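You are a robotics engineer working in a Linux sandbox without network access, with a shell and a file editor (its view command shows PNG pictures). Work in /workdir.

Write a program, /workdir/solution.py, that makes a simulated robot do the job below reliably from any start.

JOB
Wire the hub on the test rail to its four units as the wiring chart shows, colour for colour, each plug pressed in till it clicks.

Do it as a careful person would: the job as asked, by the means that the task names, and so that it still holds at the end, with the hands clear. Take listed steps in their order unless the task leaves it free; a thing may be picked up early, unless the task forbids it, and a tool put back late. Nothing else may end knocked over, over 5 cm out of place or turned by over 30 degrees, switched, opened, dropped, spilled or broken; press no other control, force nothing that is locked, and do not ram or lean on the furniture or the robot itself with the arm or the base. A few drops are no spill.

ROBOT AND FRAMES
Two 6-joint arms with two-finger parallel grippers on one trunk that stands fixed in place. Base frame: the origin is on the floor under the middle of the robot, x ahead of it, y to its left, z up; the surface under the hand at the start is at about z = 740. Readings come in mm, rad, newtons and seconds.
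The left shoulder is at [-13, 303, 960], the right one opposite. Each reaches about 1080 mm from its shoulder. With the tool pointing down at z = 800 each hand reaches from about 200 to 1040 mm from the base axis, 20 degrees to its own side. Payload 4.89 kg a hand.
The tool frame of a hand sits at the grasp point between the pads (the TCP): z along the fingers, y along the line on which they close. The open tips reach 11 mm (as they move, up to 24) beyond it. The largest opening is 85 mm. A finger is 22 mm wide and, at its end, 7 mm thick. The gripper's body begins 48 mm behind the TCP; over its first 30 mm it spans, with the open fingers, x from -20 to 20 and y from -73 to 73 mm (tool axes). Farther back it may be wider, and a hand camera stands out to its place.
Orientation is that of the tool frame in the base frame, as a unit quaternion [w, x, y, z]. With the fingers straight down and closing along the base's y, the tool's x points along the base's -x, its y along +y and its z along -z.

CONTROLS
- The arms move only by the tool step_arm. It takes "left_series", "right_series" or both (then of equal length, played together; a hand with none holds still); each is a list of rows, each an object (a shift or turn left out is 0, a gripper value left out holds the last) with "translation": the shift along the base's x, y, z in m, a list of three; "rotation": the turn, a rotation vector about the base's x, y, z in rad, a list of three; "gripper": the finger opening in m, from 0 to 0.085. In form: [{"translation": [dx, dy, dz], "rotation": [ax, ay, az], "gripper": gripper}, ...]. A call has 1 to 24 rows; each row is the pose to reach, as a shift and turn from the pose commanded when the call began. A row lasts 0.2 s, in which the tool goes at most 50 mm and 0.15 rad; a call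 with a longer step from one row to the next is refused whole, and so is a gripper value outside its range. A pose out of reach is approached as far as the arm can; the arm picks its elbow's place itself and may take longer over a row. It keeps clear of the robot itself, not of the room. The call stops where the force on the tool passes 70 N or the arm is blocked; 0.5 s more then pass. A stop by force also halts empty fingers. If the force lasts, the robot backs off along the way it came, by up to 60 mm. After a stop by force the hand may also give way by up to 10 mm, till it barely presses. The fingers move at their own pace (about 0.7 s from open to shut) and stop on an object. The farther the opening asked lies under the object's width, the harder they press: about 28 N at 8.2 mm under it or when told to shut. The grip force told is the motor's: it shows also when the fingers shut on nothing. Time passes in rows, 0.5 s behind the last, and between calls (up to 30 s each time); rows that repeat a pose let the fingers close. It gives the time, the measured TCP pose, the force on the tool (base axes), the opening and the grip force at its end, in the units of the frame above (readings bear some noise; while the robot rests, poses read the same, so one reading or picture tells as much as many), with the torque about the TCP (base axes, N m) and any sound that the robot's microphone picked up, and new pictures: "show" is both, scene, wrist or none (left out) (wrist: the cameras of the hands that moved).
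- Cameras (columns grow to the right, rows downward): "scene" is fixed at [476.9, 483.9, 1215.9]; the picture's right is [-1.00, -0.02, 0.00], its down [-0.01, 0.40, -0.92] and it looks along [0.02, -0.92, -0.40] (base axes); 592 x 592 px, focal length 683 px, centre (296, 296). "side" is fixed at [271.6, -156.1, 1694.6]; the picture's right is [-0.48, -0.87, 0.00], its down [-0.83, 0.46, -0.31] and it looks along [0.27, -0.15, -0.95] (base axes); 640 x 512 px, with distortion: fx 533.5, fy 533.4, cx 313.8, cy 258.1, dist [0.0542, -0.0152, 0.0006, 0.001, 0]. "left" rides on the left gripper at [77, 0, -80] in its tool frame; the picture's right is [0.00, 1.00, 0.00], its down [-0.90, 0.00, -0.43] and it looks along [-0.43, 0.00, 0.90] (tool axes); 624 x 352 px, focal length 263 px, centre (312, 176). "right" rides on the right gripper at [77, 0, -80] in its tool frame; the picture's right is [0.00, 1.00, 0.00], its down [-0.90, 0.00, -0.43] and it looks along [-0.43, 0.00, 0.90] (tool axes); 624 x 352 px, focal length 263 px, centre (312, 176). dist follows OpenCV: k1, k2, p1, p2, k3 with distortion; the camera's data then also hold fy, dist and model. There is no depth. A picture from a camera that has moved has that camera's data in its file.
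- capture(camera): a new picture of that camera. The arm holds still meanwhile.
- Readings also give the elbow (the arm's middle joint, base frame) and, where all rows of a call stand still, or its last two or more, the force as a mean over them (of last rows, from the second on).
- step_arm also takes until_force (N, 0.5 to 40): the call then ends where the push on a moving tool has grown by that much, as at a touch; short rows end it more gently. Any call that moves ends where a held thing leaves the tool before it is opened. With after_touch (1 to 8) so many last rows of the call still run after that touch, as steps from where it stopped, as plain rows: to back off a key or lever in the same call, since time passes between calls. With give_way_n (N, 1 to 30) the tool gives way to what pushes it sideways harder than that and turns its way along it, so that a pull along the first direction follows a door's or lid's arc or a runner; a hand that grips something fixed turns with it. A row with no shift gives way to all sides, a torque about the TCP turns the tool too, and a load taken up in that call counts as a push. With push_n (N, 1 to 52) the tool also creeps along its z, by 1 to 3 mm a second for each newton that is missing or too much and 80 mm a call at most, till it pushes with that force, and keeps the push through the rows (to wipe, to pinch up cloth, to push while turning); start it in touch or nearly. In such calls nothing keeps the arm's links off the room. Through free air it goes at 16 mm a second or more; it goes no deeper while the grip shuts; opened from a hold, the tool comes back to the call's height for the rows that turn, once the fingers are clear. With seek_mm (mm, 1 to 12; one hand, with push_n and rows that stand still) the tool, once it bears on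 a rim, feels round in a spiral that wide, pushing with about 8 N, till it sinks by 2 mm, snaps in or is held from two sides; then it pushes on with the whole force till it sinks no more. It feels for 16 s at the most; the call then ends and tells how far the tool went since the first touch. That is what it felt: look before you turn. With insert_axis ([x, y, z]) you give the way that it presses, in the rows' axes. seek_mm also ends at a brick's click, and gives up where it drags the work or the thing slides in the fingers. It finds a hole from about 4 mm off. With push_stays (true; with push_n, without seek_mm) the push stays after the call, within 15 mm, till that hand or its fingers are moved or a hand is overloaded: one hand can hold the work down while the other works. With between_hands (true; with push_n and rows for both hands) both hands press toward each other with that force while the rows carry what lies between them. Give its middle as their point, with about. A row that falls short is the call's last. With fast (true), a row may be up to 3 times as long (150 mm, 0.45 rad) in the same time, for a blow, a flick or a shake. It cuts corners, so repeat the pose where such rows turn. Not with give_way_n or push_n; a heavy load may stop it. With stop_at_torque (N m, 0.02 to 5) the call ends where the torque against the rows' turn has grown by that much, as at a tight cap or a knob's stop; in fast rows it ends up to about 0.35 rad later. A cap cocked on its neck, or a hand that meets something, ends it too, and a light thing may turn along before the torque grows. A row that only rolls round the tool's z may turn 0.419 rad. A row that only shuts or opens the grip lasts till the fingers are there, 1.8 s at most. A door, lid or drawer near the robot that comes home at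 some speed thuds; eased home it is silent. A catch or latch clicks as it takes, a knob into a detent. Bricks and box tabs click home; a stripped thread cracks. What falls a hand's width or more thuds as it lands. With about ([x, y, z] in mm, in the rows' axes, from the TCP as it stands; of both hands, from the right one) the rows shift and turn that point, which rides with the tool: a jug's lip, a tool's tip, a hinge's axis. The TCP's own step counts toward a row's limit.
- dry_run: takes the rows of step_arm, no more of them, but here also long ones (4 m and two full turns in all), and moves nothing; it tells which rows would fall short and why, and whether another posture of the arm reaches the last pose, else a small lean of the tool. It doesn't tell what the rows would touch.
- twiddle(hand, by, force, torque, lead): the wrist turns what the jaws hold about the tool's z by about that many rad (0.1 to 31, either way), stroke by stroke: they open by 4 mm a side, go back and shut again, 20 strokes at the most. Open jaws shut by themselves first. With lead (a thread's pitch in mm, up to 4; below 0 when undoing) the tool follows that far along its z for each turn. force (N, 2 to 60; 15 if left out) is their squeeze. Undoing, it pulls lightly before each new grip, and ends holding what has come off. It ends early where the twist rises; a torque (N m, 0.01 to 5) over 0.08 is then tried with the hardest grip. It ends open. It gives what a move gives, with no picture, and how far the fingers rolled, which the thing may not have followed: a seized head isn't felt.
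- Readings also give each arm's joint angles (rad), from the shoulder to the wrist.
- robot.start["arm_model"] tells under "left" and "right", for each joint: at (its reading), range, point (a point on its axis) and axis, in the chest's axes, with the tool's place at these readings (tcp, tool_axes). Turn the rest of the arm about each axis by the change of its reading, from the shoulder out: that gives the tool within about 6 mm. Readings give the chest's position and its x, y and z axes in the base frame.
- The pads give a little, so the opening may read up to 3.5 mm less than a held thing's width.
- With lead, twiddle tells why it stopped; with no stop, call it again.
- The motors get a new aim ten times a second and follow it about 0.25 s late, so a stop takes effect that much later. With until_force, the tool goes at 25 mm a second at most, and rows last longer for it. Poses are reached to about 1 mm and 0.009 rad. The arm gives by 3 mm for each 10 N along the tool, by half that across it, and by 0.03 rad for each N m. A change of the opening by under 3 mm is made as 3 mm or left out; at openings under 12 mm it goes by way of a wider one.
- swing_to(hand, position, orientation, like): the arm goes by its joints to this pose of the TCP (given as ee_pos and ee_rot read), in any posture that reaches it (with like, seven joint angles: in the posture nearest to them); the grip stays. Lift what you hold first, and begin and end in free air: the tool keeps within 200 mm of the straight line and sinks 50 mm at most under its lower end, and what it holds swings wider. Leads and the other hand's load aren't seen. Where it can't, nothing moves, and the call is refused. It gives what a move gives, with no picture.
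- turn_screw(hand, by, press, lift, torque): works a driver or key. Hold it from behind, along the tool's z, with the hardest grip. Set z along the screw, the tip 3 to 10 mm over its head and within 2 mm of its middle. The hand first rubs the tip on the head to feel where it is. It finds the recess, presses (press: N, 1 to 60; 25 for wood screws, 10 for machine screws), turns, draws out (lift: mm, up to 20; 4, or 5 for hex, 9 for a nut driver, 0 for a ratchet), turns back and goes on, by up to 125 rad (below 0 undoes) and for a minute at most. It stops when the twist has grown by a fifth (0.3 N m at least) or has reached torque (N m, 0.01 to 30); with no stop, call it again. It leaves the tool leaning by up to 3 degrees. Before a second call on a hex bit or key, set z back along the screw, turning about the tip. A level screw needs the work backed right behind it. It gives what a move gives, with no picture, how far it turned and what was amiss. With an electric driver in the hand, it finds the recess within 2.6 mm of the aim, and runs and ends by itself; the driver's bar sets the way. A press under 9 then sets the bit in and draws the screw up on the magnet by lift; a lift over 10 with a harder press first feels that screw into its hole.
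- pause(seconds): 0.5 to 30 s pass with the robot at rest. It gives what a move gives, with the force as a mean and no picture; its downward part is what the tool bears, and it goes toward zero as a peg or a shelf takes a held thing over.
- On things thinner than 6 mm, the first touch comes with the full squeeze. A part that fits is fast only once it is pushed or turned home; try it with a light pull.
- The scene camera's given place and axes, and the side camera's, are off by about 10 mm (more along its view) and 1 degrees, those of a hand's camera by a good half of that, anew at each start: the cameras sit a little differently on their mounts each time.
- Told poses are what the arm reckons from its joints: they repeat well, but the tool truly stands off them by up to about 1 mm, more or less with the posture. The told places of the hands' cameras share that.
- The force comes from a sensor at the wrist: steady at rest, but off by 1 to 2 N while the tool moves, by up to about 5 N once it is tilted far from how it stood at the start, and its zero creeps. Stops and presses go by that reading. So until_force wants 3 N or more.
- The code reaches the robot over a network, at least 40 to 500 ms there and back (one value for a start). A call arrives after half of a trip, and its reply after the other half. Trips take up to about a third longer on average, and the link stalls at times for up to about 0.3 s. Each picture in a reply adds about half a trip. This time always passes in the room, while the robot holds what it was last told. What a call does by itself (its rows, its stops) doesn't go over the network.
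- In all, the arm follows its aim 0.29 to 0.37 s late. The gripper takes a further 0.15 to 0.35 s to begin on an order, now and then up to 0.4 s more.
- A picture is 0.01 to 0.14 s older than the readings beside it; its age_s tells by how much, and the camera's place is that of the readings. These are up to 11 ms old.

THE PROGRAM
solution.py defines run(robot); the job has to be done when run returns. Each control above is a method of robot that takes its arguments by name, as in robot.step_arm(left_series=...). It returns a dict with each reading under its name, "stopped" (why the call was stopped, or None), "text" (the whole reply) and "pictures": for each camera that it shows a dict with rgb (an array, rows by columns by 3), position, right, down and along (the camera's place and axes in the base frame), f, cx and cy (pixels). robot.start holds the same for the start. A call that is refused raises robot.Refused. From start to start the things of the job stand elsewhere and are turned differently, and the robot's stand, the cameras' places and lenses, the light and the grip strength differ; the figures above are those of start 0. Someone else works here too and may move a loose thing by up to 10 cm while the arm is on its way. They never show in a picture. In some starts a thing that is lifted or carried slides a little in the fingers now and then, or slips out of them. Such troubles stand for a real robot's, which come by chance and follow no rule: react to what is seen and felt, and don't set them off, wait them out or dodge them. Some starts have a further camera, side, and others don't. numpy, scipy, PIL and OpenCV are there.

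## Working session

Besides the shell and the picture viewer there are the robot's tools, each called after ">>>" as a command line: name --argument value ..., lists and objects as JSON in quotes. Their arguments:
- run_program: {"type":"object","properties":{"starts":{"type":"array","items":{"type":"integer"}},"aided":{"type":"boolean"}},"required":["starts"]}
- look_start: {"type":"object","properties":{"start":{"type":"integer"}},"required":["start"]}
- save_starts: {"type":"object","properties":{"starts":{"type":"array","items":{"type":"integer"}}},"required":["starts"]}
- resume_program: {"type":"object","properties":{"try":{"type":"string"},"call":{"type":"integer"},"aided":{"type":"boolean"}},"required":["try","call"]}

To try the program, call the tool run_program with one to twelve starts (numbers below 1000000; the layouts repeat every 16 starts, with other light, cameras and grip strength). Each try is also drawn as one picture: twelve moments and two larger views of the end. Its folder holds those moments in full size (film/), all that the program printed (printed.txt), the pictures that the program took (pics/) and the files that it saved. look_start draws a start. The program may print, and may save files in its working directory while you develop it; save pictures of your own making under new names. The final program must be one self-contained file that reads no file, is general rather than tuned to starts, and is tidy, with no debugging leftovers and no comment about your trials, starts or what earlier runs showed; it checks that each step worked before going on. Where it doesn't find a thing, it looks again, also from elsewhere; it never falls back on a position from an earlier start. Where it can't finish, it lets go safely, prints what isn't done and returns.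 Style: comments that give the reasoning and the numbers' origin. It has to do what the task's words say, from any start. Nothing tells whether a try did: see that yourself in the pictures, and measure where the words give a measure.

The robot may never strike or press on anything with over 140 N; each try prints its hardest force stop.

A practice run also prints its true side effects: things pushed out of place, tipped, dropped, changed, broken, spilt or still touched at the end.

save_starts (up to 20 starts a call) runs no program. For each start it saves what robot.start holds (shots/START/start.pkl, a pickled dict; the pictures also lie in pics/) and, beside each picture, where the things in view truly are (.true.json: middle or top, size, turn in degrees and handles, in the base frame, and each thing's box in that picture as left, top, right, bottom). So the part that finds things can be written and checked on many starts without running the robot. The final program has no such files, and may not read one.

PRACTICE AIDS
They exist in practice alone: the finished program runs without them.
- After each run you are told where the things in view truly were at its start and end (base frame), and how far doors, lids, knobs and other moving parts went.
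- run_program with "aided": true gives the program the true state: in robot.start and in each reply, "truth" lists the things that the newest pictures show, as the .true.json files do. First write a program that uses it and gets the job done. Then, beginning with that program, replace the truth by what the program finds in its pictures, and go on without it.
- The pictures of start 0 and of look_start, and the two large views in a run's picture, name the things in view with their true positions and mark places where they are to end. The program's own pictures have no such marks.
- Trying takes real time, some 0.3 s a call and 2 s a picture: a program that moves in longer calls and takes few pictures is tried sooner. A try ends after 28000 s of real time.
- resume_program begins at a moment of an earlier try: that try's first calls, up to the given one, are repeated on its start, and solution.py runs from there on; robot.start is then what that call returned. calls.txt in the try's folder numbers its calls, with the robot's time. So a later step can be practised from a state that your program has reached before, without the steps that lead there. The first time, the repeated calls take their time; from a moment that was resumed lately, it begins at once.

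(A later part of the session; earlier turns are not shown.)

```bash
cd /workdir; cat build.sh; ls -la src keep runs; wc -l final.py solution.py dev.py; cat ed.py; cat fl.sh lg.sh
```

```text
#!/bin/bash
cd /workdir; cat src/[a-p]_*.py > final.py; if [ "$1" = final ]; then cp final.py solution.py; else cat final.py dev.py $1 > solution.py; fi; python -m pyflakes final.py 2>/dev/null; python -c "import ast;ast.parse(open('solution.py').read())"
keep:
total 192
drwxr-xr-x 2 agent agent  4096 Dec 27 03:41 .
drwxr-xr-x 9 agent agent  4096 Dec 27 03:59 ..
-rw-r--r-- 1 agent agent 60900 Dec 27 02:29 final_019.py
-rw-r--r-- 1 agent agent 60968 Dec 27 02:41 final_020.py
-rw-r--r-- 1 agent agent 64940 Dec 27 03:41 final_022.py

runs:
total 164
drwxr-xr-x 41 agent agent 4096 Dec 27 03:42 .
drwxr-xr-x  9 agent agent 4096 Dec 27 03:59 ..
drwxr-xr-x  4 agent agent 4096 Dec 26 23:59 002_start0
drwxr-xr-x  4 agent agent 4096 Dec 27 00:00 003_start0
drwxr-xr-x  4 agent agent 4096 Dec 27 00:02 004_start0
drwxr-xr-x  4 agent agent 4096 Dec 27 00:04 005_start0
drwxr-xr-x  4 agent agent 4096 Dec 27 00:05 006_start0
drwxr-xr-x  4 agent agent 4096 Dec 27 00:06 007_start0
drwxr-xr-x  4 agent agent 4096 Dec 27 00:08 008_start0
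drwxr-xr-x  4 agent agent 4096 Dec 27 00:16 010_start11
drwxr-xr-x  4 agent agent 4096 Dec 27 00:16 010_start15
drwxr-xr-x  4 agent agent 4096 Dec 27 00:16 010_start19
drwxr-xr-x  4 agent agent 4096 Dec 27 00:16 010_start25
drwxr-xr-x  4 agent agent 4096 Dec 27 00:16 010_start28
drwxr-xr-x  4 agent agent 4096 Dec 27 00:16 010_start6
drwxr-xr-x  4 agent agent 4096 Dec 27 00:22 011_start0
drwxr-xr-x  4 agent agent 4096 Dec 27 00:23 012_start0
drwxr-xr-x  4 agent agent 4096 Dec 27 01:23 013_start0
drwxr-xr-x  4 agent agent 4096 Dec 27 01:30 014_start0
drwxr-xr-x  4 agent agent 4096 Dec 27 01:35 015_start0
drwxr-xr-x  4 agent agent 4096 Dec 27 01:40 016_start0
drwxr-xr-x  4 agent agent 4096 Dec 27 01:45 017_start0
drwxr-xr-x  4 agent agent 4096 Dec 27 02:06 018_start0
drwxr-xr-x  4 agent agent 4096 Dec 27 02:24 019_start0
drwxr-xr-x  4 agent agent 4096 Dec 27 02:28 019_start19
drwxr-xr-x  4 agent agent 4096 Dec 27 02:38 020_start1
drwxr-xr-x  4 agent agent 4096 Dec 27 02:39 020_start12
drwxr-xr-x  4 agent agent 4096 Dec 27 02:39 020_start14
drwxr-xr-x  4 agent agent 4096 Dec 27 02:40 020_start2
drwxr-xr-x  4 agent agent 4096 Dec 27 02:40 020_start4
drwxr-xr-x  4 agent agent 4096 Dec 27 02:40 020_start5
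drwxr-xr-x  3 agent agent 4096 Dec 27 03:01 021_start6
drwxr-xr-x  4 agent agent 4096 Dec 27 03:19 022_start10
drwxr-xr-x  4 agent agent 4096 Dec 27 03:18 022_start11
drwxr-xr-x  4 agent agent 4096 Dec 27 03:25 022_start13
drwxr-xr-x  4 agent agent 4096 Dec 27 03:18 022_start15
drwxr-xr-x  4 agent agent 4096 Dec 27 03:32 022_start6
drwxr-xr-x  4 agent agent 4096 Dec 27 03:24 022_start7
drwxr-xr-x  4 agent agent 4096 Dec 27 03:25 022_start8
drwxr-xr-x  4 agent agent 4096 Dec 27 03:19 022_start9
drwxr-xr-x  3 agent agent 4096 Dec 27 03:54 023_start6

src:
total 116
drwxr-xr-x 2 agent agent  4096 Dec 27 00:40 .
drwxr-xr-x 9 agent agent  4096 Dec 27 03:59 ..
-rw-r--r-- 1 agent agent  3170 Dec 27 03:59 a_base.py
-rw-r--r-- 1 agent agent  3664 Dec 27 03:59 b_hand.py
-rw-r--r-- 1 agent agent  2157 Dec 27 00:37 c_view.py
-rw-r--r-- 1 agent agent  1856 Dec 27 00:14 collect.py
-rw-r--r-- 1 agent agent  5360 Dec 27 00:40 d_rail.py
-rw-r--r-- 1 agent agent  8410 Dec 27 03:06 e_leads.py
-rw-r--r-- 1 agent agent  6570 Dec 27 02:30 f_fit.py
-rw-r--r-- 1 agent agent  1692 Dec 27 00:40 g_chart.py
-rw-r--r-- 1 agent agent  5287 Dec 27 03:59 h_scene.py
-rw-r--r-- 1 agent agent 13081 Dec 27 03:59 i_plan.py
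-rw-r--r-- 1 agent agent 21570 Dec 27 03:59 j_job.py
-rw-r--r-- 1 agent agent   598 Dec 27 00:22 x0.py
-rw-r--r-- 1 agent agent  2133 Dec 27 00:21 x1.py
-rw-r--r-- 1 agent agent  1991 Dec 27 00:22 x2.py
  1377 final.py
  1491 solution.py
   114 dev.py
  2982 total
def sub(path, old, new, count=1):
    s=open(path).read()
    assert s.count(old)>=1, (path, old[:60])
    open(path,'w').write(s.replace(old,new,count))
def between(path, start, end, new):
    s=open(path).read()
    i=s.index(start); j=s.index(end,i) if end else len(s)
    open(path,'w').write(s[:i]+new+s[j:])
#!/bin/bash
./lg.sh $1 all | grep -v "=carry .* True\|<free_plug\|w [23]\.[0-9]* F .*\]  $\|=line_up .*<\|=pick_plug .*<\|w 1[45]\.[0-9]* F .*\]  $\|fit_rail\|read_chart" | sed -E 's/([0-9])\.[0-9]+([,|> ])/\1\2/g; s/ yz .*//; s/^SURVEY call [0-9]+ looks ([0-9]+) .*seated ([0-9]) (LOST)?.*/L\1 n\2 \3/; s/CLICK.*/CLICK/; s/\|(-?[0-9]+),-?0,-?0>/|\1>/g' | sed -E ':a;N;$!ba;s/(L[0-9]+ n[0-9] (LOST)?)\n +/\1 /g' | cut -c1-230
#!/bin/bash
# compact view of a run's log: lg.sh RUN [all]
if [ -n "$2" ]; then cut -c1-260 runs/$1/log.txt | sed 's/: the force on the tool changed.*//; s/\.0\b//g'; else
grep -v "^   \[\|read_chart\|=carry .* True\|w [23]\.[0-9]* F\|w 1[45]\.[0-9]* F .*\]  $" runs/$1/log.txt | sed 's/: the force on the tool changed.*//; s/\.0\b//g; s/ G(\([0-9.]*\) <[^|]*|\([^>]*\)>)/ G\1|\2/; s/^SURVEY call \([0-9]*\) looks \([0-9]*\) t [0-9.]* cpu [0-9]* seated \([0-9]*\) \(LOST\)\?.*/S\1 L\2 n\3 \4/' | cut -c1-170; fi
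```

```bash
cd /workdir; cat src/a_base.py src/b_hand.py src/c_view.py src/d_rail.py src/g_chart.py
```

```text
import itertools
from collections import Counter, namedtuple
from functools import cached_property

import cv2
import numpy as np
from scipy import ndimage
from scipy.optimize import isotonic_regression, least_squares
from scipy.sparse.csgraph import dijkstra
from scipy.spatial import cKDTree, distance_matrix
from scipy.spatial.transform import Rotation

# ---------------------------------------------------------------------------------------------
# The things of the job. Lengths are in mm, measured in calibrated hand-camera pictures.
# ---------------------------------------------------------------------------------------------

# Where each socket sits along the rail, from the hub's middle, positive to the robot's left.
SOCKETS = {"RECEIVER": 205.0, "AIRSPEED": 125.0, "HUB 1": 51.0, "HUB 2": 17.0,
           "HUB 3": -17.0, "HUB 4": -51.0, "COMPASS": -125.0, "TELEMETRY": -205.0}
COLOURS = ("red", "yellow", "green", "blue")
LEAD_LENGTH = 350.0         # from one plug's middle to the other's
SOCKET_HEIGHT = 54.2        # a socket's middle above the bench
BENCH_GUESS = 740.0         # given with the task; the calibration measures it anew

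# A wall runs along the bench's right edge, 330 mm from the hub's middle. The right forearm ends
# 175 mm to the right of the wrist's middle, which lies 242 mm behind the TCP (the arm's model).
WALL = -330.0
WRIST_LIMIT = WALL + 175.0
WRIST = np.array([0.0, 0.0, -242.0])

UP = np.array([0.0, 0.0, 1.0])
TOOL_DOWN = np.diag([-1.0, 1.0, -1.0])      # fingers down, closing along y, camera behind


def turn(yaw=0.0, pitch=0.0, roll=0.0):
    """Rotation from degrees: about z, then nose (x) up, then about the nose."""
    return Rotation.from_euler("ZYX", [yaw, -pitch, roll], degrees=True).as_matrix()


def angles(rot):
    """The (yaw, pitch, roll) that turn() would take."""
    return Rotation.from_matrix(rot).as_euler("ZYX", degrees=True) * [1, -1, 1]


def heading_of(direction):
    return np.degrees(np.arctan2(direction[1], direction[0]))


def spin(vector):
    return Rotation.from_rotvec(vector).as_matrix()


class Pose:
    """A place and axes (the columns of rot)."""

    def __init__(self, pos, rot):
        self.pos, self.rot = np.array(pos, float), np.array(rot, float)

    def __matmul__(self, other):
        return Pose(self.to_world(other.pos), self.rot @ other.rot)

    def inverse(self):
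        return Pose(-self.pos @ self.rot, self.rot.T)

    def to_world(self, points):
        return np.asarray(points) @ self.rot.T + self.pos

    def to_local(self, points):
        return (np.asarray(points) - self.pos) @ self.rot

    def shifted(self, by):
        return Pose(self.pos + by, self.rot)

    def nudged(self, step):
        """Moved by step[:3] and turned by step[3:], both in its own axes."""
        return self @ Pose(step[:3], spin(step[3:]))

    def towards(self, other, share):
        return Pose(self.pos + share * (other.pos - self.pos), spin(share * swing_between(self, other)) @ self.rot)


def swing_between(first, second):
    """The rotation vector that turns one pose into the other."""
    return Rotation.from_matrix(second.rot @ first.rot.T).as_rotvec()


# ---------------------------------------------------------------------------------------------
# Moving a hand
# ---------------------------------------------------------------------------------------------

class Hand:
    """One arm, driven to absolute poses in a frame of our choice. step_arm counts from the
    commanded pose, so that is kept here, apart from the measured one."""

    def __init__(self, robot, side):
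        self.robot, self.side = robot, side
        self.reply = robot.start
        self.frame = Pose(np.zeros(3), np.eye(3))
        self.aim = self.pose
        self.wrist_limit = -np.inf  # every row keeps the wrist's y above this
        self.mount = np.zeros(6)    # how the camera truly sits, against its told place

    @property
    def pose(self):
        w, x, y, z = self.reply[self.side + "_ee_rot"]
        rot = Rotation.from_quat([x, y, z, w]).as_matrix()
        return self.frame.inverse() @ Pose(self.reply[self.side + "_ee_pos"], rot)

    @property
    def width(self):
        return self.reply[self.side + "_grip_width"]

    @property
    def force(self):
        reading = self.reply.get(self.side + "_mean force") or self.reply[self.side + "_ft_force"]
        return np.array(reading) @ self.frame.rot

    @property
    def clicked(self):
        return any(word in str(self.reply.get("heard")) for word in ("snap", "click"))

    def work_in(self, frame):
        self.aim = frame.inverse() @ self.frame @ self.aim
        self.frame = frame

    def rows(self, poses):
        return [{"translation": (self.frame.rot @ (pose.pos - self.aim.pos) / 1000).tolist(),
                 "rotation": (self.frame.rot @ swing_between(self.aim, pose)).tolist()} for pose in poses]

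    def can_go(self, *targets):
        """Whether the arm gets through the targets without meeting a joint's end or the trunk."""
        return "fall short" not in self.robot.dry_run(**{self.side + "_series": self.rows(targets)})["text"]

    def move(self, *targets, step=40.0, grip=None, rest=1, show="none", **options):
        """Go straight through the targets, by `step` mm a row at most, and rest for some rows.
        Returns False if the arm stopped or fell short; it then counts from where it is."""
        path, last = [], self.aim
        for target in targets:
            shift, swing = np.linalg.norm(target.pos - last.pos), np.linalg.norm(swing_between(last, target))
            count = int(np.ceil(max(1, shift / step, swing / 0.13)))
            path += [last.towards(target, k / count) for k in range(1, count + 1)]
            last = target
        path += [last] * rest
        path = [p.shifted([0, max(0, self.wrist_limit - p.to_world(WRIST)[1]), 0]) for p in path]
        while path:
            part, path = path[:24], path[24:]
            rows = self.rows(part)
            if grip is not None:
                rows[0]["gripper"] = grip / 1000
            self.reply = self.robot.step_arm(**{self.side + "_series": rows},
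                                             show="none" if path else show, **options)
            if self.reply["stopped"] or "out of reach" in self.reply["text"]:
                self.aim = self.pose
                return False
            self.aim = part[-1]
        return True

    def look(self, *targets, **options):
        """Go through the targets and take a picture, once the arm (0.37 s late) has settled."""
        self.move(*targets, rest=2, show="wrist", **options)
        if self.side not in self.reply["pictures"]:
            self.move(rest=2, show="wrist")
        return View(self.reply["pictures"][self.side], self.frame, self.mount, self.pose, self.width)


# ---------------------------------------------------------------------------------------------
# Pictures
# ---------------------------------------------------------------------------------------------

def sample(image, pixels):
    """Bilinear values at an array of (column, row); 0 outside the picture."""
    flat = np.asarray(pixels, np.float32).reshape(-1, 2)
    count = len(flat)
    grid = np.zeros((count // 1024 + 1) * 1024 * 2, np.float32)    # remap takes no longer rows
    grid[:2 * count] = flat.ravel()
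    values = cv2.remap(image, grid.reshape(-1, 1024, 2), None, cv2.INTER_LINEAR)
    return values.reshape((-1,) + image.shape[2:])[:count].reshape(np.shape(pixels)[:-1] + image.shape[2:])


class View:
    """One picture of a hand camera, with the camera's corrected pose."""

    def __init__(self, picture, frame, mount, tool, opening):
        self.rgb = np.asarray(picture["rgb"], np.float32)
        self.darkest = self.rgb.min(axis=2)
        u, _, vt = np.linalg.svd(np.array([picture["right"], picture["down"], picture["along"]], float).T)
        self.told = frame.inverse() @ Pose(picture["position"], u @ vt)
        self.camera = self.told.nudged(mount)
        self.focal = float(picture["f"])
        self.centre = np.array([picture["cx"], picture["cy"]]) - 0.5    # pixel middles count from 0
        self.tool, self.opening = tool, opening

    @property
    def pixels(self):
        rows, columns = self.darkest.shape
        return np.stack(np.meshgrid(np.arange(columns), np.arange(rows)), -1)

    def project(self, points, camera=None):
        local = (camera or self.camera).to_local(points)
        return local[..., :2] / np.maximum(local[..., 2:], 1.0) * self.focal + self.centre

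    def rays(self, pixels):
        flat = (np.asarray(pixels, float) - self.centre) / self.focal
        return np.concatenate([flat, np.ones_like(flat[..., :1])], -1) @ self.camera.rot.T

    def on_level(self, pixels, height):
        """Where the pixels' rays meet a level plane."""
        rays = self.rays(pixels)
        return self.camera.pos + rays * (height - self.camera.pos[2]) / np.minimum(rays[..., 2:], -1e-3)


# ---------------------------------------------------------------------------------------------
# The rail. Its frame lies on the bench under the hub's middle, in the plane of the sockets:
# x points into the sockets, y to the left along the rail, z up.
# ---------------------------------------------------------------------------------------------

def socket_point(name):
    return np.array([0.0, SOCKETS[name], SOCKET_HEIGHT])


def correlate(patch, pattern):
    """Normalised correlation; 4 grey levels are added to the spread so that grain scores low."""
    pattern = pattern - pattern.mean()
    ones = np.ones_like(pattern) / pattern.size
    mean, square, product = (cv2.matchTemplate(a, b, cv2.TM_CCORR) for a, b in
                             ((patch, ones), (patch ** 2, ones), (patch, pattern / pattern.size)))
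    return product / (pattern.std() * np.sqrt(np.maximum(square - mean ** 2, 0) + 4.0 ** 2))


def socket_match(view, rail, middle, reach_y, reach_z, per_mm):
    """How much each place of the front plane, within reach of `middle` (rail frame), looks like
    a socket: a light frame of 16 x 11 round a dark slot of 12 x 7. Rows run up, columns left."""
    def grid(half_y, half_z):
        ny, nz = round(half_y * per_mm), round(half_z * per_mm)
        return np.meshgrid(np.arange(-ny, ny + 1) / per_mm, np.arange(-nz, nz + 1) / per_mm)

    y, z = grid(8, 5)
    pattern = cv2.GaussianBlur(np.float32((abs(y) > 6.0) | (abs(z) > 3.5)), (0, 0), 0.5 * per_mm)
    y, z = grid(8 + reach_y, 5 + reach_z)
    pixels = view.project(rail.to_world(middle + np.stack([0 * y, y, z], -1)))
    # The darkest channel keeps the white frame and dims the units' colours.
    patch = sample(view.darkest, pixels)
    # The rail's black groove fits the frame's level bars too, so the upright bars must also fit.
    band = slice(3 * per_mm, -3 * per_mm)
    return correlate(patch, pattern) * np.clip(correlate(patch[band], pattern[band]) / 0.6, 0, 1)


def search_rail(view, guess, reach_x, reach_y, yaws, heights):
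    """The rail pose near `guess` whose eight sockets fit one picture best, and the mean match."""
    xs = np.arange(-reach_x, reach_x + 1, 1.5)
    span = reach_y + 260
    scores = np.float32([socket_match(view, guess, np.array([x, 0, SOCKET_HEIGHT]), span, 0, 2)[0] for x in xs])
    scores = ndimage.maximum_filter(np.clip(scores, 0, 1), (1, 3))
    eye = guess.to_local(view.camera.pos)
    best = (-1.0, guess)
    for yaw, height in itertools.product(yaws, heights):
        # Sockets at another height show on this plane as a row that is scaled about the camera.
        scale = (eye[2] - SOCKET_HEIGHT) / (eye[2] - SOCKET_HEIGHT - height)
        total = 0
        for along in SOCKETS.values():
            dx, dy, _ = scale * along * turn(yaw)[:, 1]
            total += cv2.warpAffine(scores, np.float32([[1, 0, -2 * dy], [0, 1, -dx / 1.5]]), scores.shape[::-1])
        row, column = np.unravel_index(np.argmax(total), total.shape)
        if total.max() / 8 > best[0]:
            middle = eye[:2] + (np.array([xs[row], column / 2 - span]) - eye[:2]) / scale
            best = (total.max() / 8, guess @ Pose([*middle, height], turn(yaw)))
    return best[1], best[0]


def spot_socket(view, rail, name, reach):
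    """A socket's middle as this picture shows it (rail frame), or None if it isn't plain."""
    per_mm = 4
    match = socket_match(view, rail, socket_point(name), reach, reach, per_mm)
    row, column = np.unravel_index(np.argmax(match), match.shape)
    if match.max() < 0.65 or not (0 < row < match.shape[0] - 1 and 0 < column < match.shape[1] - 1):
        return None

    def peak(a, b, c):
        return 0.5 * (a - c) / (a - 2 * b + c - 1e-9)

    dy = column + peak(*match[row, column - 1:column + 2])
    dz = row + peak(*match[row - 1:row + 2, column])
    return socket_point(name) + [0, dy / per_mm - reach, dz / per_mm - reach]


def fit_rail_and_mount(views, rails):
    """Adjust the rail's pose and the camera's mounting together to the sockets in all views.
    `rails` holds a rough rail pose for each view. Returns rail, mount, sightings, miss in px."""
    rail, unknowns = rails[-1], np.zeros(10)

    def moved(x):
        return rail @ Pose(x[6:9], turn(x[9]))

    for reach in (4, 2):
        seen = []
        for view, rough in zip(views, rails):
            spots = {name: spot_socket(view, rough, name, reach) for name in SOCKETS}
            seen += [(view, socket_point(name), view.project(rough.to_world(spot)))
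                     for name, spot in spots.items() if spot is not None]

        def misses(x):
            cameras = {view: view.told.nudged(x[:6]) for view in views}
            pose = moved(x)
            pixels = [view.project(pose.to_world(point), cameras[view]) - pixel for view, point, pixel in seen]
            # The mounting is stated to be off by about 6 mm and 0.01 rad; a sighting by 0.3 px.
            return np.concatenate(pixels + [0.3 * x[:3] / 6, 0.3 * x[3:6] / 0.01])

        fit = least_squares(misses, unknowns, loss="soft_l1", f_scale=0.4, x_scale=[1, 1, 1, .01, .01, .01, 1, 1, 1, 1])
        unknowns = fit.x
        for view in views:
            view.camera = view.told.nudged(unknowns[:6])
        rails = [moved(unknowns)] * len(views)
    return moved(unknowns), unknowns[:6], len(seen), float(np.median(abs(fit.fun)))


# ---------------------------------------------------------------------------------------------
# The chart
# ---------------------------------------------------------------------------------------------

def read_chart(view):
    """The two sockets of each colour, or None if this view doesn't show them plainly.

    The chart draws the units in their order on the rail, with a line going down from each
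    socket. So a level cut just under the sockets meets eight lines, whose colours tell it all."""
    rays = view.rays(view.pixels)
    behind_rail = view.camera.pos + rays * (60 - view.camera.pos[0]) / np.maximum(rays[..., :1], 1e-3)
    on_chart = behind_rail[..., 2] > 75     # over the units, so no real lead is read
    if on_chart.sum() < 2000:
        return None
    bright = view.rgb[on_chart & (view.darkest > np.percentile(view.darkest[on_chart], 80))]
    tints = tint_maps(view.rgb * np.float32(WHITE / np.median(bright, axis=0)))
    tally = Counter()
    for row in range(len(on_chart)):
        lines = []
        for colour, tint in tints.items():
            runs = ndimage.find_objects(ndimage.label((tint[row] > 0.45) & on_chart[row])[0])
            lines += [(view.on_level([run.start, row], -1e3)[1], colour) for run, in runs if 2 <= run.stop - run.start <= 14]
        order = tuple(colour for _, colour in sorted(lines, reverse=True))
        if sorted(order) == sorted(COLOURS * 2):
            tally[order] += 1
    if not tally or max(tally.values()) < max(3, 0.7 * sum(tally.values())):
        return None
    order = tally.most_common(1)[0][0]
    return {colour: [name for name, drawn in zip(SOCKETS, order) if drawn == colour] for colour in COLOURS}
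```

```bash
cd /workdir; cat src/e_leads.py src/f_fit.py src/h_scene.py
```

```text
# ---------------------------------------------------------------------------------------------
# Finding cables and plugs. From here on all places are in the rail's frame.
# ---------------------------------------------------------------------------------------------

# The leads' colours as multiples of the bench's, which takes out the light and the colour cast.
PAINT = {"red": (1.12, 0.33, 0.31), "yellow": (1.30, 1.00, 0.33),
         "green": (0.34, 0.85, 0.46), "blue": (0.34, 0.56, 1.13)}
WHITE = (1.58, 1.47, 1.48)
WORK_AREA = np.array([[-385.0, -325.0], [6.0, 312.0]])      # the free bench before the rail

# A plug, from its body's middle, x toward the nose: (from x, to x, half width, half height) of
# the cable's sleeve, the coloured boot, the white body and the white nose.
PLUG_PARTS = np.array([[-21.0, -14.0, 2.2, 2.2], [-14.0, -8.0, 5.1, 3.1],
                       [-8.0, 8.0, 7.4, 5.0], [8.0, 15.0, 5.1, 2.5]])
TIP = 24.0      # the nearly shut fingertips' reach beyond the TCP


def box_corners(low, high):
    return np.array(list(itertools.product(*zip(low, high))), float)


PLUG_CORNERS = np.concatenate([box_corners((a, -y, -z), (b, y, z)) for a, b, y, z in PLUG_PARTS])


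def gripper_tiers(opening):
    """The gripper as tiers that widen upward: (height above the tips, half x, half y)."""
    half = opening / 2
    return [(0, 11, half + 7), (18, 13.5, half + 12), (30, 13.5, half + 18),
            (39, 20, half + 32), (55, 20, half + 47), (88, 40, 62)]


def chroma(rgb):
    """A colour's departure from grey, whatever its brightness (damped in the dark)."""
    rgb = np.asarray(rgb, np.float32)
    mean = rgb.mean(axis=-1, keepdims=True)
    return (rgb - mean) / (mean + 0.08)


def tint_maps(light):
    """For each lead, how much of its colour each pixel holds."""
    seen = chroma(cv2.GaussianBlur(light, (0, 0), 0.6))
    strength = np.linalg.norm(seen, axis=-1) + 1e-6
    maps = {}
    for colour, paint in PAINT.items():
        full = chroma(paint)
        hue_match = seen @ full / (strength * np.linalg.norm(full))
        # Red and yellow, the nearest pair, are 45 degrees of hue apart: cut off at about 20.
        maps[colour] = np.clip(strength / np.linalg.norm(full), 0, 1) * np.clip((hue_match - 0.9) / 0.06, 0, 1)
    return maps


class Look:
    """A view with maps of where it shows each lead's colour and a plug's white. A map has two
    layers: the share seen (0 to 1), and whether the pixel can tell anything at all."""

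    def __init__(self, view):
        self.view, self.project, self.eye = view, view.project, view.camera.pos
        self.clear = np.ones_like(view.darkest)     # not hidden by the fingers
        tiers = gripper_tiers(view.opening)
        for side, ((low, x, y), (high, _, _)) in itertools.product((-1, 1), zip(tiers[:-1], tiers[1:])):
            finger = box_corners((-x, side * view.opening / 2, TIP - high), (x, side * y, TIP - low))
            cv2.fillConvexPoly(self.clear, cv2.convexHull(np.int32(view.project(view.tool.to_world(finger)))), 0)
        # The units (from 38 mm up) and the chart behind them have the leads' colours too.
        self.before_rail = self.clear * (view.on_level(view.pixels, 38)[..., 0] < -1)
        on_bench = (self.before_rail > 0) & in_work_area(view.on_level(view.pixels, 0))
        if on_bench.sum() < 2000:
            on_bench[:len(on_bench) // 3] = True
        self.light = view.rgb / np.median(view.rgb[on_bench], axis=0).astype(np.float32)

    @cached_property
    def tints(self):
        return {colour: np.dstack([tint * self.before_rail, self.before_rail])
                for colour, tint in tint_maps(self.light).items()}

    @cached_property
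    def white(self):
        """Brighter, in all channels, than the bench nearby (the arm casts wide shadows)."""
        darkest = self.light.min(axis=-1)
        nearby = cv2.medianBlur(np.uint8(np.clip(np.where(self.before_rail, darkest, 1) * 100, 0, 255)), 61)
        share = np.clip((darkest * 100 / np.maximum(nearby, 40) - 1.05) / 0.25, 0, 1)
        return np.float32(np.dstack([share * self.clear, self.clear]))


def in_work_area(points):
    return np.all((points[..., :2] > WORK_AREA[0]) & (points[..., :2] < WORK_AREA[1]), -1)


def votes(looks, maps, points):
    """The sum of the maps at these points over the looks that show them, and how many do."""
    both = sum(sample(values, look.project(points)) for look, values in zip(looks, maps))
    return both[..., 0], both[..., 1]


def thinned(points, cell):
    return points[np.unique(np.round(points / cell), axis=0, return_index=True)[1]]


def find_cable(looks, colour):
    """Points of a lead: each pixel of its colour is set at the height where the looks agree."""
    heights = np.arange(2.0, 100.0, 1.5)
    maps = [cv2.GaussianBlur(look.tints[colour], (0, 0), 0.8) for look in looks]
    found = [np.zeros((0, 3))]
    for look, layers in zip(looks, maps):
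        tint = layers[..., 0]
        crest = (tint > 0.45) & (tint > 0.9 * cv2.dilate(tint, np.ones((3, 3))))
        pixels = np.argwhere(crest)[:, ::-1]
        if len(pixels):
            points = np.stack([look.view.on_level(pixels, height) for height in heights], 1)
            total, count = votes(looks, maps, points)
            # Few looks agree by chance more easily than many, hence the 0.6.
            agreement = np.where(in_work_area(points) & (count > 2.5), total / (count + 0.6), 0) - 0.0005 * heights
            best = points[np.arange(len(points)), agreement.argmax(axis=1)]
            found.append(best[agreement.max(axis=1) > 0.45])
    points = np.concatenate(found)
    if len(points):
        points = points[cKDTree(points).query_ball_point(points, 3.5, return_length=True) >= 6]
    return thinned(points, 2.0)


def way_along(cable, start):
    """A function that tells how far points are from `start`, going along the cable. Long jumps
    count manifold, so the way bridges hidden bits but doesn't cut across to the other strand."""
    points = np.vstack([start, thinned(cable, 4.0)])
    gaps = distance_matrix(points, points)
    way, tree = dijkstra(gaps * np.maximum(1, gaps / 16) ** 2, indices=0), cKDTree(points)
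    return lambda places: way[tree.query(places)[1]]


def plug_likeness(looks, colour, positions, rots):
    """How much the looks show a plug of this colour at each of the poses, from 0 to 1."""
    def mean(maps, spots):
        total, count = votes(looks, maps, positions[:, None] + np.einsum("nij,kj->nki", rots, np.float32(spots)))
        return (total / (count + 0.2)).mean(axis=1)

    tints, whites = [look.tints[colour] for look in looks], [look.white for look in looks]
    boot = mean(tints, [(-11.5, -3.2, 1), (-11.5, 3.2, 1), (-11.5, 0, 1), (-17, 0, 0), (-22, 0, 0)])
    body = mean(whites, [(x, y, 3.5) for x in (-3, 4) for y in (-3.5, 3.5)])
    nose = mean(whites, [(12, -2, 1.5), (12, 2, 1.5)])
    beside = mean(tints, [(-20, -7, 0), (-20, 7, 0), (0, 0, 3)])
    return np.sqrt(boot * body) * (0.7 + 0.3 * nose) * (1 - 0.5 * beside)


def find_plugs(looks, colour, cable):
    """Rough poses of likely plugs, as (likeness, pose): each cable point is tried as a boot."""
    boots = thinned(cable, 2.5)
    if len(boots):
        ring = np.array([turn(yaw)[:, 0] * 11 + 2 * UP for yaw in range(0, 360, 20)])
        total, count = votes(looks, [look.white for look in looks], boots[:, None] + ring)
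        boots = boots[(total / (count + 0.2)).max(axis=1) > 0.25]
    if not len(boots):
        return []
    turns = np.array([turn(yaw, pitch) for yaw in range(0, 360, 10) for pitch in (-45, -20, 0, 20)])
    rots = np.tile(turns, (len(boots), 1, 1))
    positions = np.repeat(boots, len(turns), axis=0) + 11.5 * rots[:, :, 0]
    likeness = plug_likeness(looks, colour, positions, rots) * (positions[:, 2] > 2) - 0.1 * abs(rots[:, 2, 0])
    found = []
    while len(found) < 4 and likeness.max() > 0.3:
        best = likeness.argmax()
        found.append((float(likeness[best]), Pose(positions[best], rots[best])))
        likeness[np.linalg.norm(positions - positions[best], axis=1) < 14] = 0
    return found


def boot_seen(look, colour, plug):
    """How much of the lead's colour one look shows where this plug's boot should be."""
    spots = plug.to_world([(-12, -3, 1), (-12, 3, 1), (-12, 0, 1), (-17, 0, 0)])
    return float(sample(tint_maps(look.light)[colour], look.project(spots)).mean())


# ---------------------------------------------------------------------------------------------
# A plug's exact pose, by drawing it over the pictures till the drawing fits
# ---------------------------------------------------------------------------------------------

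def draw_plug(view, poses, pixels):
    """For each pose, the share of each pixel that each of the plug's 12 near faces covers."""
    eye = poses[0].to_local(view.camera.pos)
    quads, facing = [], []
    for part, (back, front, half_y, half_z) in enumerate(PLUG_PARTS):
        middle, half = np.array([(back + front) / 2, 0, 0]), np.array([(front - back) / 2, half_y, half_z])
        # The sleeve is round: a box that is turned to face the camera has the same outline.
        axes = turn(roll=np.degrees(np.arctan2(-eye[1], eye[2]))) if part == 0 else np.eye(3)
        toward = (eye - middle) @ axes
        for axis in range(3):
            corners = np.roll([[1, -1, -1], [1, 1, -1], [1, 1, 1], [1, -1, 1]], axis, axis=1) * half
            corners[:, axis] *= 1 if toward[axis] > 0 else -1
            quads.append(corners @ axes.T + middle)
            facing.append(abs(toward[axis]) > half[axis])
    quads = np.float32([view.project(pose.to_world(quads)) for pose in poses])
    sides = np.roll(quads, -1, axis=2) - quads
    inward = sides[..., ::-1] * np.float32([1, -1]) / (np.linalg.norm(sides, axis=-1, keepdims=True) + 1e-6)
    inward *= np.sign(np.sum(inward * (quads.mean(axis=2, keepdims=True) - quads), -1, keepdims=True))
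    depth = inward @ np.float32(pixels.T) - np.sum(inward * quads, -1, keepdims=True)
    edge = np.tanh(depth / 0.95) / 2        # an edge is blurred over about two pixels
    faces = np.maximum(edge[:, :, 0] + edge[:, :, 2], 0) * np.maximum(edge[:, :, 1] + edge[:, :, 3], 0)
    faces = (faces * np.float32(facing)[:, None]).reshape(len(poses), 4, 3, -1)
    # The parts stand in a row, so those nearer to the camera along it hide the others.
    free = np.ones((len(poses), 1, len(pixels)), np.float32)
    for part in np.argsort(np.maximum(PLUG_PARTS[:, 0] - eye[0], eye[0] - PLUG_PARTS[:, 1])):
        cover = np.minimum(faces[:, part].sum(axis=1, keepdims=True), 1)
        faces[:, part] *= free
        free = free * (1 - cover)
    return faces.reshape(len(poses), 12, -1).transpose(0, 2, 1)


class Patch:
    """The pixels round a plug in one look, unmixed into the lead's colour and white. They are
    explained by evenly shaded faces over a background that is smooth on a coarse grid, so
    shadows and clutter do little harm."""

    def __init__(self, look, colour, pose):
        self.view = look.view
        per_mm = look.view.focal / np.linalg.norm(pose.pos - look.eye)
        mask = np.zeros(look.clear.shape, np.uint8)
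        cv2.fillConvexPoly(mask, cv2.convexHull(np.int32(look.project(pose.to_world(PLUG_CORNERS)))), 1)
        margin = round(3 + 3 * per_mm)
        mask = cv2.dilate(mask, cv2.getStructuringElement(cv2.MORPH_ELLIPSE, (2 * margin + 1,) * 2))
        self.pixels = np.argwhere(mask)[:, ::-1]
        self.values = np.float32(np.linalg.pinv(np.transpose([PAINT[colour], WHITE])) @ look.light[mask > 0].T)
        cell = self.pixels / (3.0 + 2 * per_mm)
        knots = np.unique(np.concatenate([np.floor(cell) + d for d in itertools.product((0, 1), (0, 1))]), axis=0)
        self.smooth = np.float32(np.prod(np.maximum(1 - abs(cell[:, None] - knots), 0), axis=-1))
        self.ramps = np.float32((self.pixels - look.project(pose.pos)) / (8 * per_mm))
        # The shades' usual values, and how firmly (in pixels' worth) they are held to them: six
        # coloured faces, six white ones, six ramps over the body's faces, and the background.
        counts = (6, 6, 6, len(knots))
        self.usual = np.float32(np.repeat([[0.8, 0, 0, 0], [0, 0.75, 0, 0.6]], counts, axis=1))
        self.hold = np.float32(np.repeat([[2, 100, 100, 0.1], [20, 1, 3, 0.05]], counts, axis=1))

    def equations(self, poses):
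        """The misfit at poses[0] and its least-squares equations for steps to the other poses."""
        faces = draw_plug(self.view, poses, self.pixels)
        free = 1 - faces.sum(axis=2)
        faces = np.dstack([faces, faces[..., 6:9] * self.ramps[:, :1], faces[..., 6:9] * self.ramps[:, 1:]])
        basis = np.hstack([faces[0], free[0, :, None] * self.smooth])
        misfit, matrix, gradient = 0, 0, 0
        for values, usual, hold in zip(self.values, self.usual, self.hold):
            weight = np.ones(len(basis), np.float32)
            for _ in range(2):
                weighted = basis.T * weight
                normal = np.linalg.inv(weighted @ basis + np.diag(hold))
                shades = normal @ (weighted @ values + hold * usual)
                rest = values - basis @ shades
                weight = 1 / (1 + (rest / 0.15) ** 2)
            slopes = (faces[1:] - faces[0]) @ shades[:18] + (free[1:] - free[0]) * (self.smooth @ shades[18:])
            taken_up = (basis @ (normal @ (weighted @ slopes.T))).T        # by a change of the shades
            misfit += -0.15 ** 2 * np.log(weight).sum() + hold @ (shades - usual) ** 2
            matrix += ((slopes - taken_up) * weight) @ slopes.T
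            gradient += (slopes * weight) @ rest
        return misfit, matrix, gradient


def fit_plug(looks, colour, starts, expected, spread):
    """The pose that fits best, from any of the starts. It is drawn to `expected`, which is good
    to `spread` (mm and rad, in the plug's axes). Returns the pose and its misfit per pixel."""
    patches = [Patch(look, colour, expected) for look in looks]
    probe = np.array([0.1, 0.1, 0.1, 0.01, 0.01, 0.01])
    pull = 0.05 * (probe / spread) ** 2     # 0.05 is about the misfit that noise and shading add
    results = []
    for pose in starts:
        for _ in range(12):
            poses = [pose] + [pose.nudged(step) for step in np.diag(probe)]
            misfit, matrix, gradient = map(sum, zip(*(patch.equations(poses) for patch in patches)))
            off = pose.inverse() @ expected
            off = np.concatenate([off.pos, Rotation.from_matrix(off.rot).as_rotvec()]) / probe
            step = np.linalg.solve(matrix + np.diag(pull + 5e-5), gradient + pull * off)
            pose = pose.nudged(step * probe * min(1.4, 20 / (abs(step).max() + 1e-9)))
            if abs(step).max() < 0.3:
                break
        results.append((misfit + pull @ off ** 2, pose))
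    misfit, pose = min(results, key=lambda result: result[0])
    return pose, misfit / sum(len(patch.pixels) for patch in patches)


# ---------------------------------------------------------------------------------------------
# What lies on the bench
# ---------------------------------------------------------------------------------------------

PLUG_SKIN = np.array([(x, y, z) for x in (-7, -2.5, 2.5, 7) for y in (-6, -2, 2, 6) for z in (-3, 3)]
                     + [(x, y, 0) for x in (-11, 13) for y in (-3, 3)], float)


def seated_pose(socket):
    """A plug that is home: its body touches the socket's face."""
    return Pose(socket_point(socket) - [8, 0, 0], np.eye(3))


def right_way_up(plug):
    """A plug looks the same after half a turn about its nose; take the axes with z upward."""
    return plug if plug.rot[2, 2] >= 0 else plug.nudged([0, 0, 0, np.pi, 0, 0])


def settled(plug):
    """A plug that is seen to lie nearly flat on the bench does so exactly."""
    yaw, pitch, roll = angles(plug.rot)
    flat = plug.pos[2] < 6 and abs(pitch) < 5 and abs(roll) < 7
    return Pose([*plug.pos[:2], 5.0], turn(yaw)) if flat else plug


def nearest_looks(looks, plug, count):
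    """The nearest looks in which the fingers hide little of this plug."""
    corners = plug.to_world(PLUG_CORNERS)
    clear = [look for look in looks if sample(look.clear, look.project(corners)).mean() > 0.8]
    return sorted(clear, key=lambda look: np.linalg.norm(look.eye - plug.pos))[:count]


def likeness_at(looks, colour, plug):
    return float(plug_likeness(looks, colour, plug.pos[None], right_way_up(plug).rot[None])[0])


def is_home(looks, colour, socket):
    """Whether a plug sits in the socket. One that has come unlatched stands out by 4.5 mm."""
    home = seated_pose(socket)
    if likeness_at(looks, colour, home) < 0.25:
        return False
    near = nearest_looks(looks, home, 3)
    spread = np.array([5, 1, 1, 0.05, 0.1, 0.15])
    return not near or fit_plug(near, colour, [home], home, spread)[0].pos[0] > home.pos[0] - 3.5


Sighting = namedtuple("Sighting", "colour pose likeness misfit")


class Scene:
    """The cables and the loose plugs, as a round of looks shows them."""

    def __init__(self, looks, seated):
        self.looks = looks
        self.cables = {colour: find_cable(looks, colour) for colour in COLOURS}
        self.coarse_cables = {colour: thinned(cable, 4.0) for colour, cable in self.cables.items()}
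        self.seated = {socket: colour for socket, colour in seated.items() if is_home(looks, colour, socket)}
        self.waiting = {colour for colour in COLOURS if self.ends_left(colour) == 2}
        sightings = [sighting for colour in COLOURS for sighting in self.sight_plugs(colour)]
        # A cable that passes a foreign plug's nose looks like a boot on it. Of two claims to one
        # white body, that one stands whose drawing fits better.
        sightings = [s for s in sightings if not any(
            np.linalg.norm(other.pose.pos - s.pose.pos) < 9.5 and other.misfit < s.misfit for other in sightings)]
        sightings.sort(key=lambda s: -s.likeness)
        self.loose = {colour: [s.pose for s in sightings if s.colour == colour][:self.ends_left(colour)]
                      for colour in COLOURS}

    def ends_left(self, colour):
        return 2 - list(self.seated.values()).count(colour)

    def anchors(self, colour):
        return [seated_pose(socket) for socket, wired in self.seated.items() if wired == colour]

    def missing(self):
        """The colours of which a plug is neither home nor seen."""
        return [colour for colour in COLOURS if len(self.loose[colour]) < self.ends_left(colour)]

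    def far_end(self, colour):
        """A guess at a hidden plug: it lies where the cable from the other one ends."""
        cable, known = self.cables[colour], self.anchors(colour) + self.loose[colour]
        if len(known) != 1 or len(cable) < 30:
            return None
        way = way_along(cable, known[0].pos)(cable)
        way[way > 1.2 * LEAD_LENGTH] = 0
        end, before = cable[way.argmax()], cable[abs(way - way.max() + 25).argmin()]
        return Pose(end, turn(heading_of(end - before))).nudged([11, 0, 0, 0, 0, 0]) if way.max() > 200 else None

    def sight_plugs(self, colour):
        if not self.ends_left(colour):
            return
        for likeness, rough in find_plugs(self.looks, colour, self.cables[colour]):
            looks = nearest_looks(self.looks, rough, 4)
            if likeness < 0.4 or not looks or any(
                    np.linalg.norm(rough.pos - seated_pose(socket).pos) < 14 for socket in self.seated):
                continue
            starts = [rough @ Pose(np.zeros(3), turn(roll=roll)) for roll in (0, 60, -60)]
            pose, misfit = fit_plug(looks, colour, starts, rough, np.array([5, 5, 5, 3, 0.5, 0.5]))
            likeness = likeness_at(self.looks, colour, pose)
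            if likeness > 0.45:
                yield Sighting(colour, settled(right_way_up(pose)), likeness, misfit)

    def points(self, colour):
        """Points on one lead, with its plugs."""
        plugs = self.loose[colour] + self.anchors(colour)
        return np.concatenate([self.coarse_cables[colour]] + [plug.to_world(PLUG_SKIN) for plug in plugs])

    def others(self, colour):
        return np.concatenate([self.points(other) for other in COLOURS if other != colour])
```

```bash
cd /workdir; cat src/i_plan.py
```

```text
# ---------------------------------------------------------------------------------------------
# Choosing where to take hold
# ---------------------------------------------------------------------------------------------

PLUG_OPENING = 23.0         # 4 mm of play on each side of the body
CABLE_OPENING = 16.0
CARRY_HEIGHT = 76.0         # a wired lead arches up to 60 mm over the bench
ARCH_REACH = 140.0          # and out to 130 mm from the sockets
STAND_OFF = 19.0            # from home; the nose is then 12 mm before the socket, and both show

Grip = namedtuple("Grip", "cost tool opening on_bench")


def hand_outline(opening):
    """Points on the gripper, the wrist, the gripper's cable box and the camera (tool frame)."""
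    tiers = gripper_tiers(opening)
    points = []
    for height in [*range(0, 100, 6), 39, 55, 88, 130, 180, 240, 300]:
        _, x, y = max(tier for tier in tiers if tier[0] <= height)
        points += [(i * x, j * y, TIP - height) for i in (-1, 0, 1) for j in (-1, 0, 1) if i or j]
    return np.concatenate([points, box_corners((-66, -20, -135), (-40, 20, -85)),
                           box_corners((50, -24, -112), (104, 24, -66))])


def room(points):
    """The least distance of the points from what stands fixed on the bench."""
    x, y, z = points.T
    beside = abs(y) - 250
    return min(np.max([-x, z - 73, 39 - z, beside], axis=0).min(),          # the units
               np.max([8 - x, z - 40, beside], axis=0).min(),               # the rail under them
               np.max([28 - x, z - 130, beside], axis=0).min(),             # their aerials
               np.max([0.81 * (60 + 0.72 * z - x), z - 270], axis=0).min(),     # the leaning chart
               np.max([315 - y, z - 80], axis=0).min(),                     # other work, to the left
               (y - WALL).min())


def reachable(tool, outline, margin):
    return tool.to_world(WRIST)[1] >= WRIST_LIMIT and room(tool.to_world(outline)) >= margin


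def yaw_of(tool):
    return angles(tool.rot @ TOOL_DOWN)[0]


def backed(tool, distance):
    return tool.shifted(-distance * tool.rot[:, 2])


def raised(tool, height):
    """The tool, drawn back along its fingers till their tips are at least this high."""
    return backed(tool, max(0, height - tool.to_world([0, 0, TIP])[2]) / -tool.rot[2, 2])


def intrusion(tool, opening, points):
    """How deep each point lies inside the gripper (mm; below 0 outside)."""
    x, y, z = tool.to_local(points).T
    return np.max([np.min([half_x - abs(x), half_y - abs(y), TIP - z - height], axis=0)
                   for height, half_x, half_y in gripper_tiers(opening)], axis=0)


def crowding(tool, opening, points):
    """How much of these points is in the gripper's way as it comes down along its fingers.
    A cable that only the upper parts meet is brushed aside and counts less, unless a socket
    holds it there."""
    by_the_tips = tool.to_local(points)[:, 2] > TIP - 18
    stiff = (points[:, 0] > -55) & (points[:, 2] > 40)
    share = np.clip((intrusion(tool, opening, points) + 3.5) / 3, 0, 1)
    return float(np.sum(share * np.where(by_the_tips | stiff, 1, 0.15)))


def roll_in_hand(held):
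    """By how much (rad) a held plug is off square with the pads, about its nose."""
    return -np.arcsin(held.rot[1, 2])


def between_pads(held, roll):
    """A plug's pose in the hand, as the pads allow it: along them and centred."""
    nose = held.rot[:, 0] * [1, 0, 1]
    nose /= np.linalg.norm(nose)
    rot = np.transpose([nose, [0, 1, 0], np.cross(nose, [0, 1, 0])]) @ spin([roll, 0, 0])
    # A tilted grip bears on the body's upper edge and mid side: 2 mm above the plug's middle.
    return Pose([held.pos[0], 2 * np.sin(roll), held.pos[2]], rot)


def once_gripped(tool, plug):
    """A plug's pose in the hand when the pads have shut on it. If they are tilted against it, it
    turns by a fifth of that before friction holds it."""
    held = tool.inverse() @ plug
    return between_pads(held, 0.8 * roll_in_hand(held))


def tool_for_plug(socket, held):
    """The tool's pose with the held plug home in the socket, or None if there is none.

    Near the wall the tool may have to lean more than the plug asks, by up to the slot's play of
    2.5 degrees. If the plug has tipped nose up in the pads, levelling it would bring the fingers
    against the unit; then its tip is set to the slot as it is, and the slot levels it."""
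    tip, outline = Pose([15, 0, 0], np.eye(3)), hand_outline(15)
    for pitch, roll in itertools.product(range(0, 13, 2), np.arange(0, -2.6, -0.5)):
        tool = seated_pose(socket) @ tip @ Pose(np.zeros(3), turn(0, pitch, roll)) @ (held @ tip).inverse()
        if reachable(tool, outline, -0.5):
            return tool
    return None


def grip_on_plug(scene, colour, plug, socket):
    """The best grip across a plug's body that also gets it into the socket (if one is given).

    The pads end 3.5 mm short of the body's front, to stay off the socket's face. Tilted by 15.5
    degrees about the nose, one pad takes the body's upper edge and the other's tip its side. That
    keeps the wrist off the wall at the last socket, where it takes 11 degrees with the plug level."""
    own = scene.points(colour)
    x, y, z = plug.to_local(own).T
    between_jaws = ((x > -17) & (x < 16) & (np.hypot(y, z) < 9.5)) | ((x > -45) & (x <= -17) & (abs(y) < 7.5))
    points = np.concatenate([own[~between_jaws], scene.others(colour)])
    outline = hand_outline(PLUG_OPENING)
    grips = []
    for lean, tilt in itertools.product((2, 12, 22), (0, -6, 6, -15.5)):
        down = turn(roll=tilt) @ -UP
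        rot = turn(roll=tilt) @ turn(pitch=lean) @ TOOL_DOWN
        tips = np.array([4.5 - 11 * np.cos(np.radians(lean)), 0, 0])
        tool = plug @ Pose(tips - TIP * rot[:, 2], rot)
        # From the plug's axis the tips go down to the bench, or as deep as suits the grip.
        sinks, deepest = -(plug.rot @ down)[2], 8 if tilt > -10 else 0.5
        if sinks < 0.6:
            continue
        to_bench = (tool.to_world(outline)[:, 2].min() - 0.3) / sinks
        depth = min(to_bench, deepest)
        tool = tool.shifted(plug.rot @ down * depth)
        overlap = depth + 5 - 7.4 * abs(np.sin(np.radians(tilt))) + 5 * np.sin(np.radians(lean))
        if overlap < 2 or not (reachable(tool, outline, 2) and reachable(raised(tool, 90), outline, 10)):
            continue
        if socket and not tool_for_plug(socket, once_gripped(tool, plug)):
            continue
        cost = crowding(tool, PLUG_OPENING, points) + 0.05 * lean + 0.3 * np.sqrt(abs(tilt)) + 0.25 * max(0, 7 - overlap)
        grips.append(Grip(cost, tool, PLUG_OPENING, to_bench < deepest))
    return min(grips, key=lambda grip: grip.cost, default=None)


def carry_path(tool, held, socket, first_end):
    """The poses that bring a held plug over the wired leads and down before its socket."""
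    front = tool_for_plug(socket, held).shifted([-STAND_OFF, 0, 0])
    over = front.shifted((CARRY_HEIGHT - SOCKET_HEIGHT) * UP)
    start = tool.shifted(max(0, CARRY_HEIGHT - (tool @ held).pos[2]) * UP)
    if first_end:
        # Sideways first, so that the other end is dragged along outside the arches.
        way = Pose([min(start.pos[0], -70), *over.pos[1:]], over.rot)
    else:
        # The lead is too short for a detour. The hand has turned before it nears the units.
        way = Pose(over.pos + (start.pos - over.pos) * 0.25, over.rot)
        way.pos[0] = min(way.pos[0], -60)
    return start, way, over, front


def grip_on_cable(scene, colour, motion, unwanted):
    """The best grip on a cable for dragging it by `motion`. `unwanted` rates a point for it.
    The tool may lean along the cable, which reaches what lies by the wall."""
    cable, own, others = scene.cables[colour], scene.points(colour), scene.others(colour)
    arches = others[others[:, 2] > 18]
    outline = hand_outline(CABLE_OPENING)
    best = None
    for point in sorted(thinned(cable, 6.0), key=unwanted):
        if unwanted(point) >= (best.cost if best else np.inf):
            break
        near = cable[np.linalg.norm(cable - point, axis=1) < 9]
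        if len(near) < 5 or any(np.linalg.norm(plug.pos - point) < 34 for plug in scene.loose[colour]):
            continue
        middle = near.mean(axis=0)
        yaw = heading_of(np.linalg.svd(near[:, :2] - middle[:2])[2][0])
        x, y, z = Pose(middle, turn(yaw)).to_local(own).T
        points = np.concatenate([own[(abs(y) > 6) | (abs(z) > 25)], others])
        for flip, lean in itertools.product((0, 180), (-15, 15, -30, 30, -45)):
            rot = turn(yaw + flip, lean) @ TOOL_DOWN
            # The pads' lowest corners go 10 mm under the cable, or down to the bench.
            corner = rot @ [11 * np.sign(lean), 0, TIP]
            tool = Pose([*middle[:2], max(middle[2] - 10, 0.3)] - corner, rot)
            end = motion @ tool
            cost = unwanted(point) + 0.03 * abs(lean) + 0.002 * abs(yaw_of(tool))
            # The last joint allows these yaws anywhere over the work area.
            if (best and best.cost < cost or not -130 < yaw_of(tool) < 150 or not -130 < yaw_of(end) < 150
                    or abs(yaw_of(end) - yaw_of(tool)) > 150 or tool.to_world(outline)[:, 2].min() < 0
                    or not all(reachable(pose, outline, 6) for pose in (tool, raised(tool, 90), end))):
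                continue
            # On its way the gripper would hook a wired lead's arch and pull it out.
            way = [tool.towards(end, share) for share in np.linspace(0.15, 1, 7)]
            if any((intrusion(pose, 3, arches) > 8).any() for pose in way):
                continue
            cost += crowding(tool, CABLE_OPENING, points) + 0.3 * crowding(end, CABLE_OPENING, others)
            if not best or cost < best.cost:
                best = Grip(cost, tool, CABLE_OPENING, middle[2] < 10)
    return best


def flat_motion(start, heading, end, new_heading):
    """The motion over the bench that takes a point and a heading (degrees) to new ones."""
    return Pose([*end[:2], 0], turn(new_heading)) @ Pose([*start[:2], 0], turn(heading)).inverse()


def lanes(scene):
    """For each lead a place along the rail, near its own and 95 mm from the next."""
    middles = {colour: cable[:, 1].mean() for colour, cable in scene.cables.items() if len(cable)}
    order = sorted(middles, key=middles.get)
    steps = 95.0 * np.arange(len(order))
    even = isotonic_regression([middles[colour] for colour in order] - steps).x
    return dict(zip(order, np.clip(even, -105, 250 - steps[-1]) + steps))


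# ---------------------------------------------------------------------------------------------
# Choosing the order. A lead is a springy U, so its second plug follows the first; where that
# one comes to lie decides whether it can be taken.
# ---------------------------------------------------------------------------------------------

def side_of(plug, other):
    """1 if the other plug's leg of the U lies to the left of this one's, else -1."""
    return 1 if other.to_world([-90, 0, 0])[1] > plug.to_world([-90, 0, 0])[1] else -1


def trouble_of_start(scene, colour, plug, socket, chart, waiting):
    """How awkward a lead's second end gets if it is begun with this plug and socket, while the
    `waiting` leads lie where they are and the rest are wired."""
    # The tilted grip for a socket by the wall holds best while the lead's other end is free.
    trouble = 10 * any(SOCKETS[second] < WRIST_LIMIT for second in chart[colour] if second != socket)
    for other in scene.loose[colour]:
        if other is plug:
            continue
        side = side_of(plug, other)
        away = side * (plug.pos[1] - SOCKETS[socket])
        # A plug that is carried toward its fellow closes the U and overturns it.
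        trouble += np.clip(-0.3 * away, 0, 10)
        # Carried away from it, it opens the U. The fellow stays 112 mm before the socket and as
        # far aside, or trails by up to 205 and 150 mm after a long way.
        lag = np.exp(-max(away, 0) / 95)
        x, y = -205 + 93 * lag, SOCKETS[socket] + side * (150 - 38 * lag)
        trouble += 0.1 * (max(0, WRIST_LIMIT - 60 - y) + max(0, y - 270))
        for lead in set(COLOURS) - {colour}:
            if lead in waiting:
                gap = np.linalg.norm(scene.points(lead)[:, :2] - [x, y], axis=1).min(initial=45)
                trouble += 0.15 * (45 - gap)
            else:
                a, b = (SOCKETS[end] for end in chart[lead])
                trouble += 10 * max(0, 1.3 - np.hypot(x / ARCH_REACH, (y - (a + b) / 2) / (abs(a - b) / 2 + 15)))
    return trouble


def outlook(scene, chart, waiting):
    """The least trouble in all, over the orders in which the waiting leads may be wired."""
    return min((outlook(scene, chart, waiting - {colour})
                + min((trouble_of_start(scene, colour, plug, socket, chart, waiting)
                       for plug in scene.loose[colour] for socket in chart[colour]), default=0)
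                for colour in waiting), default=0)
```

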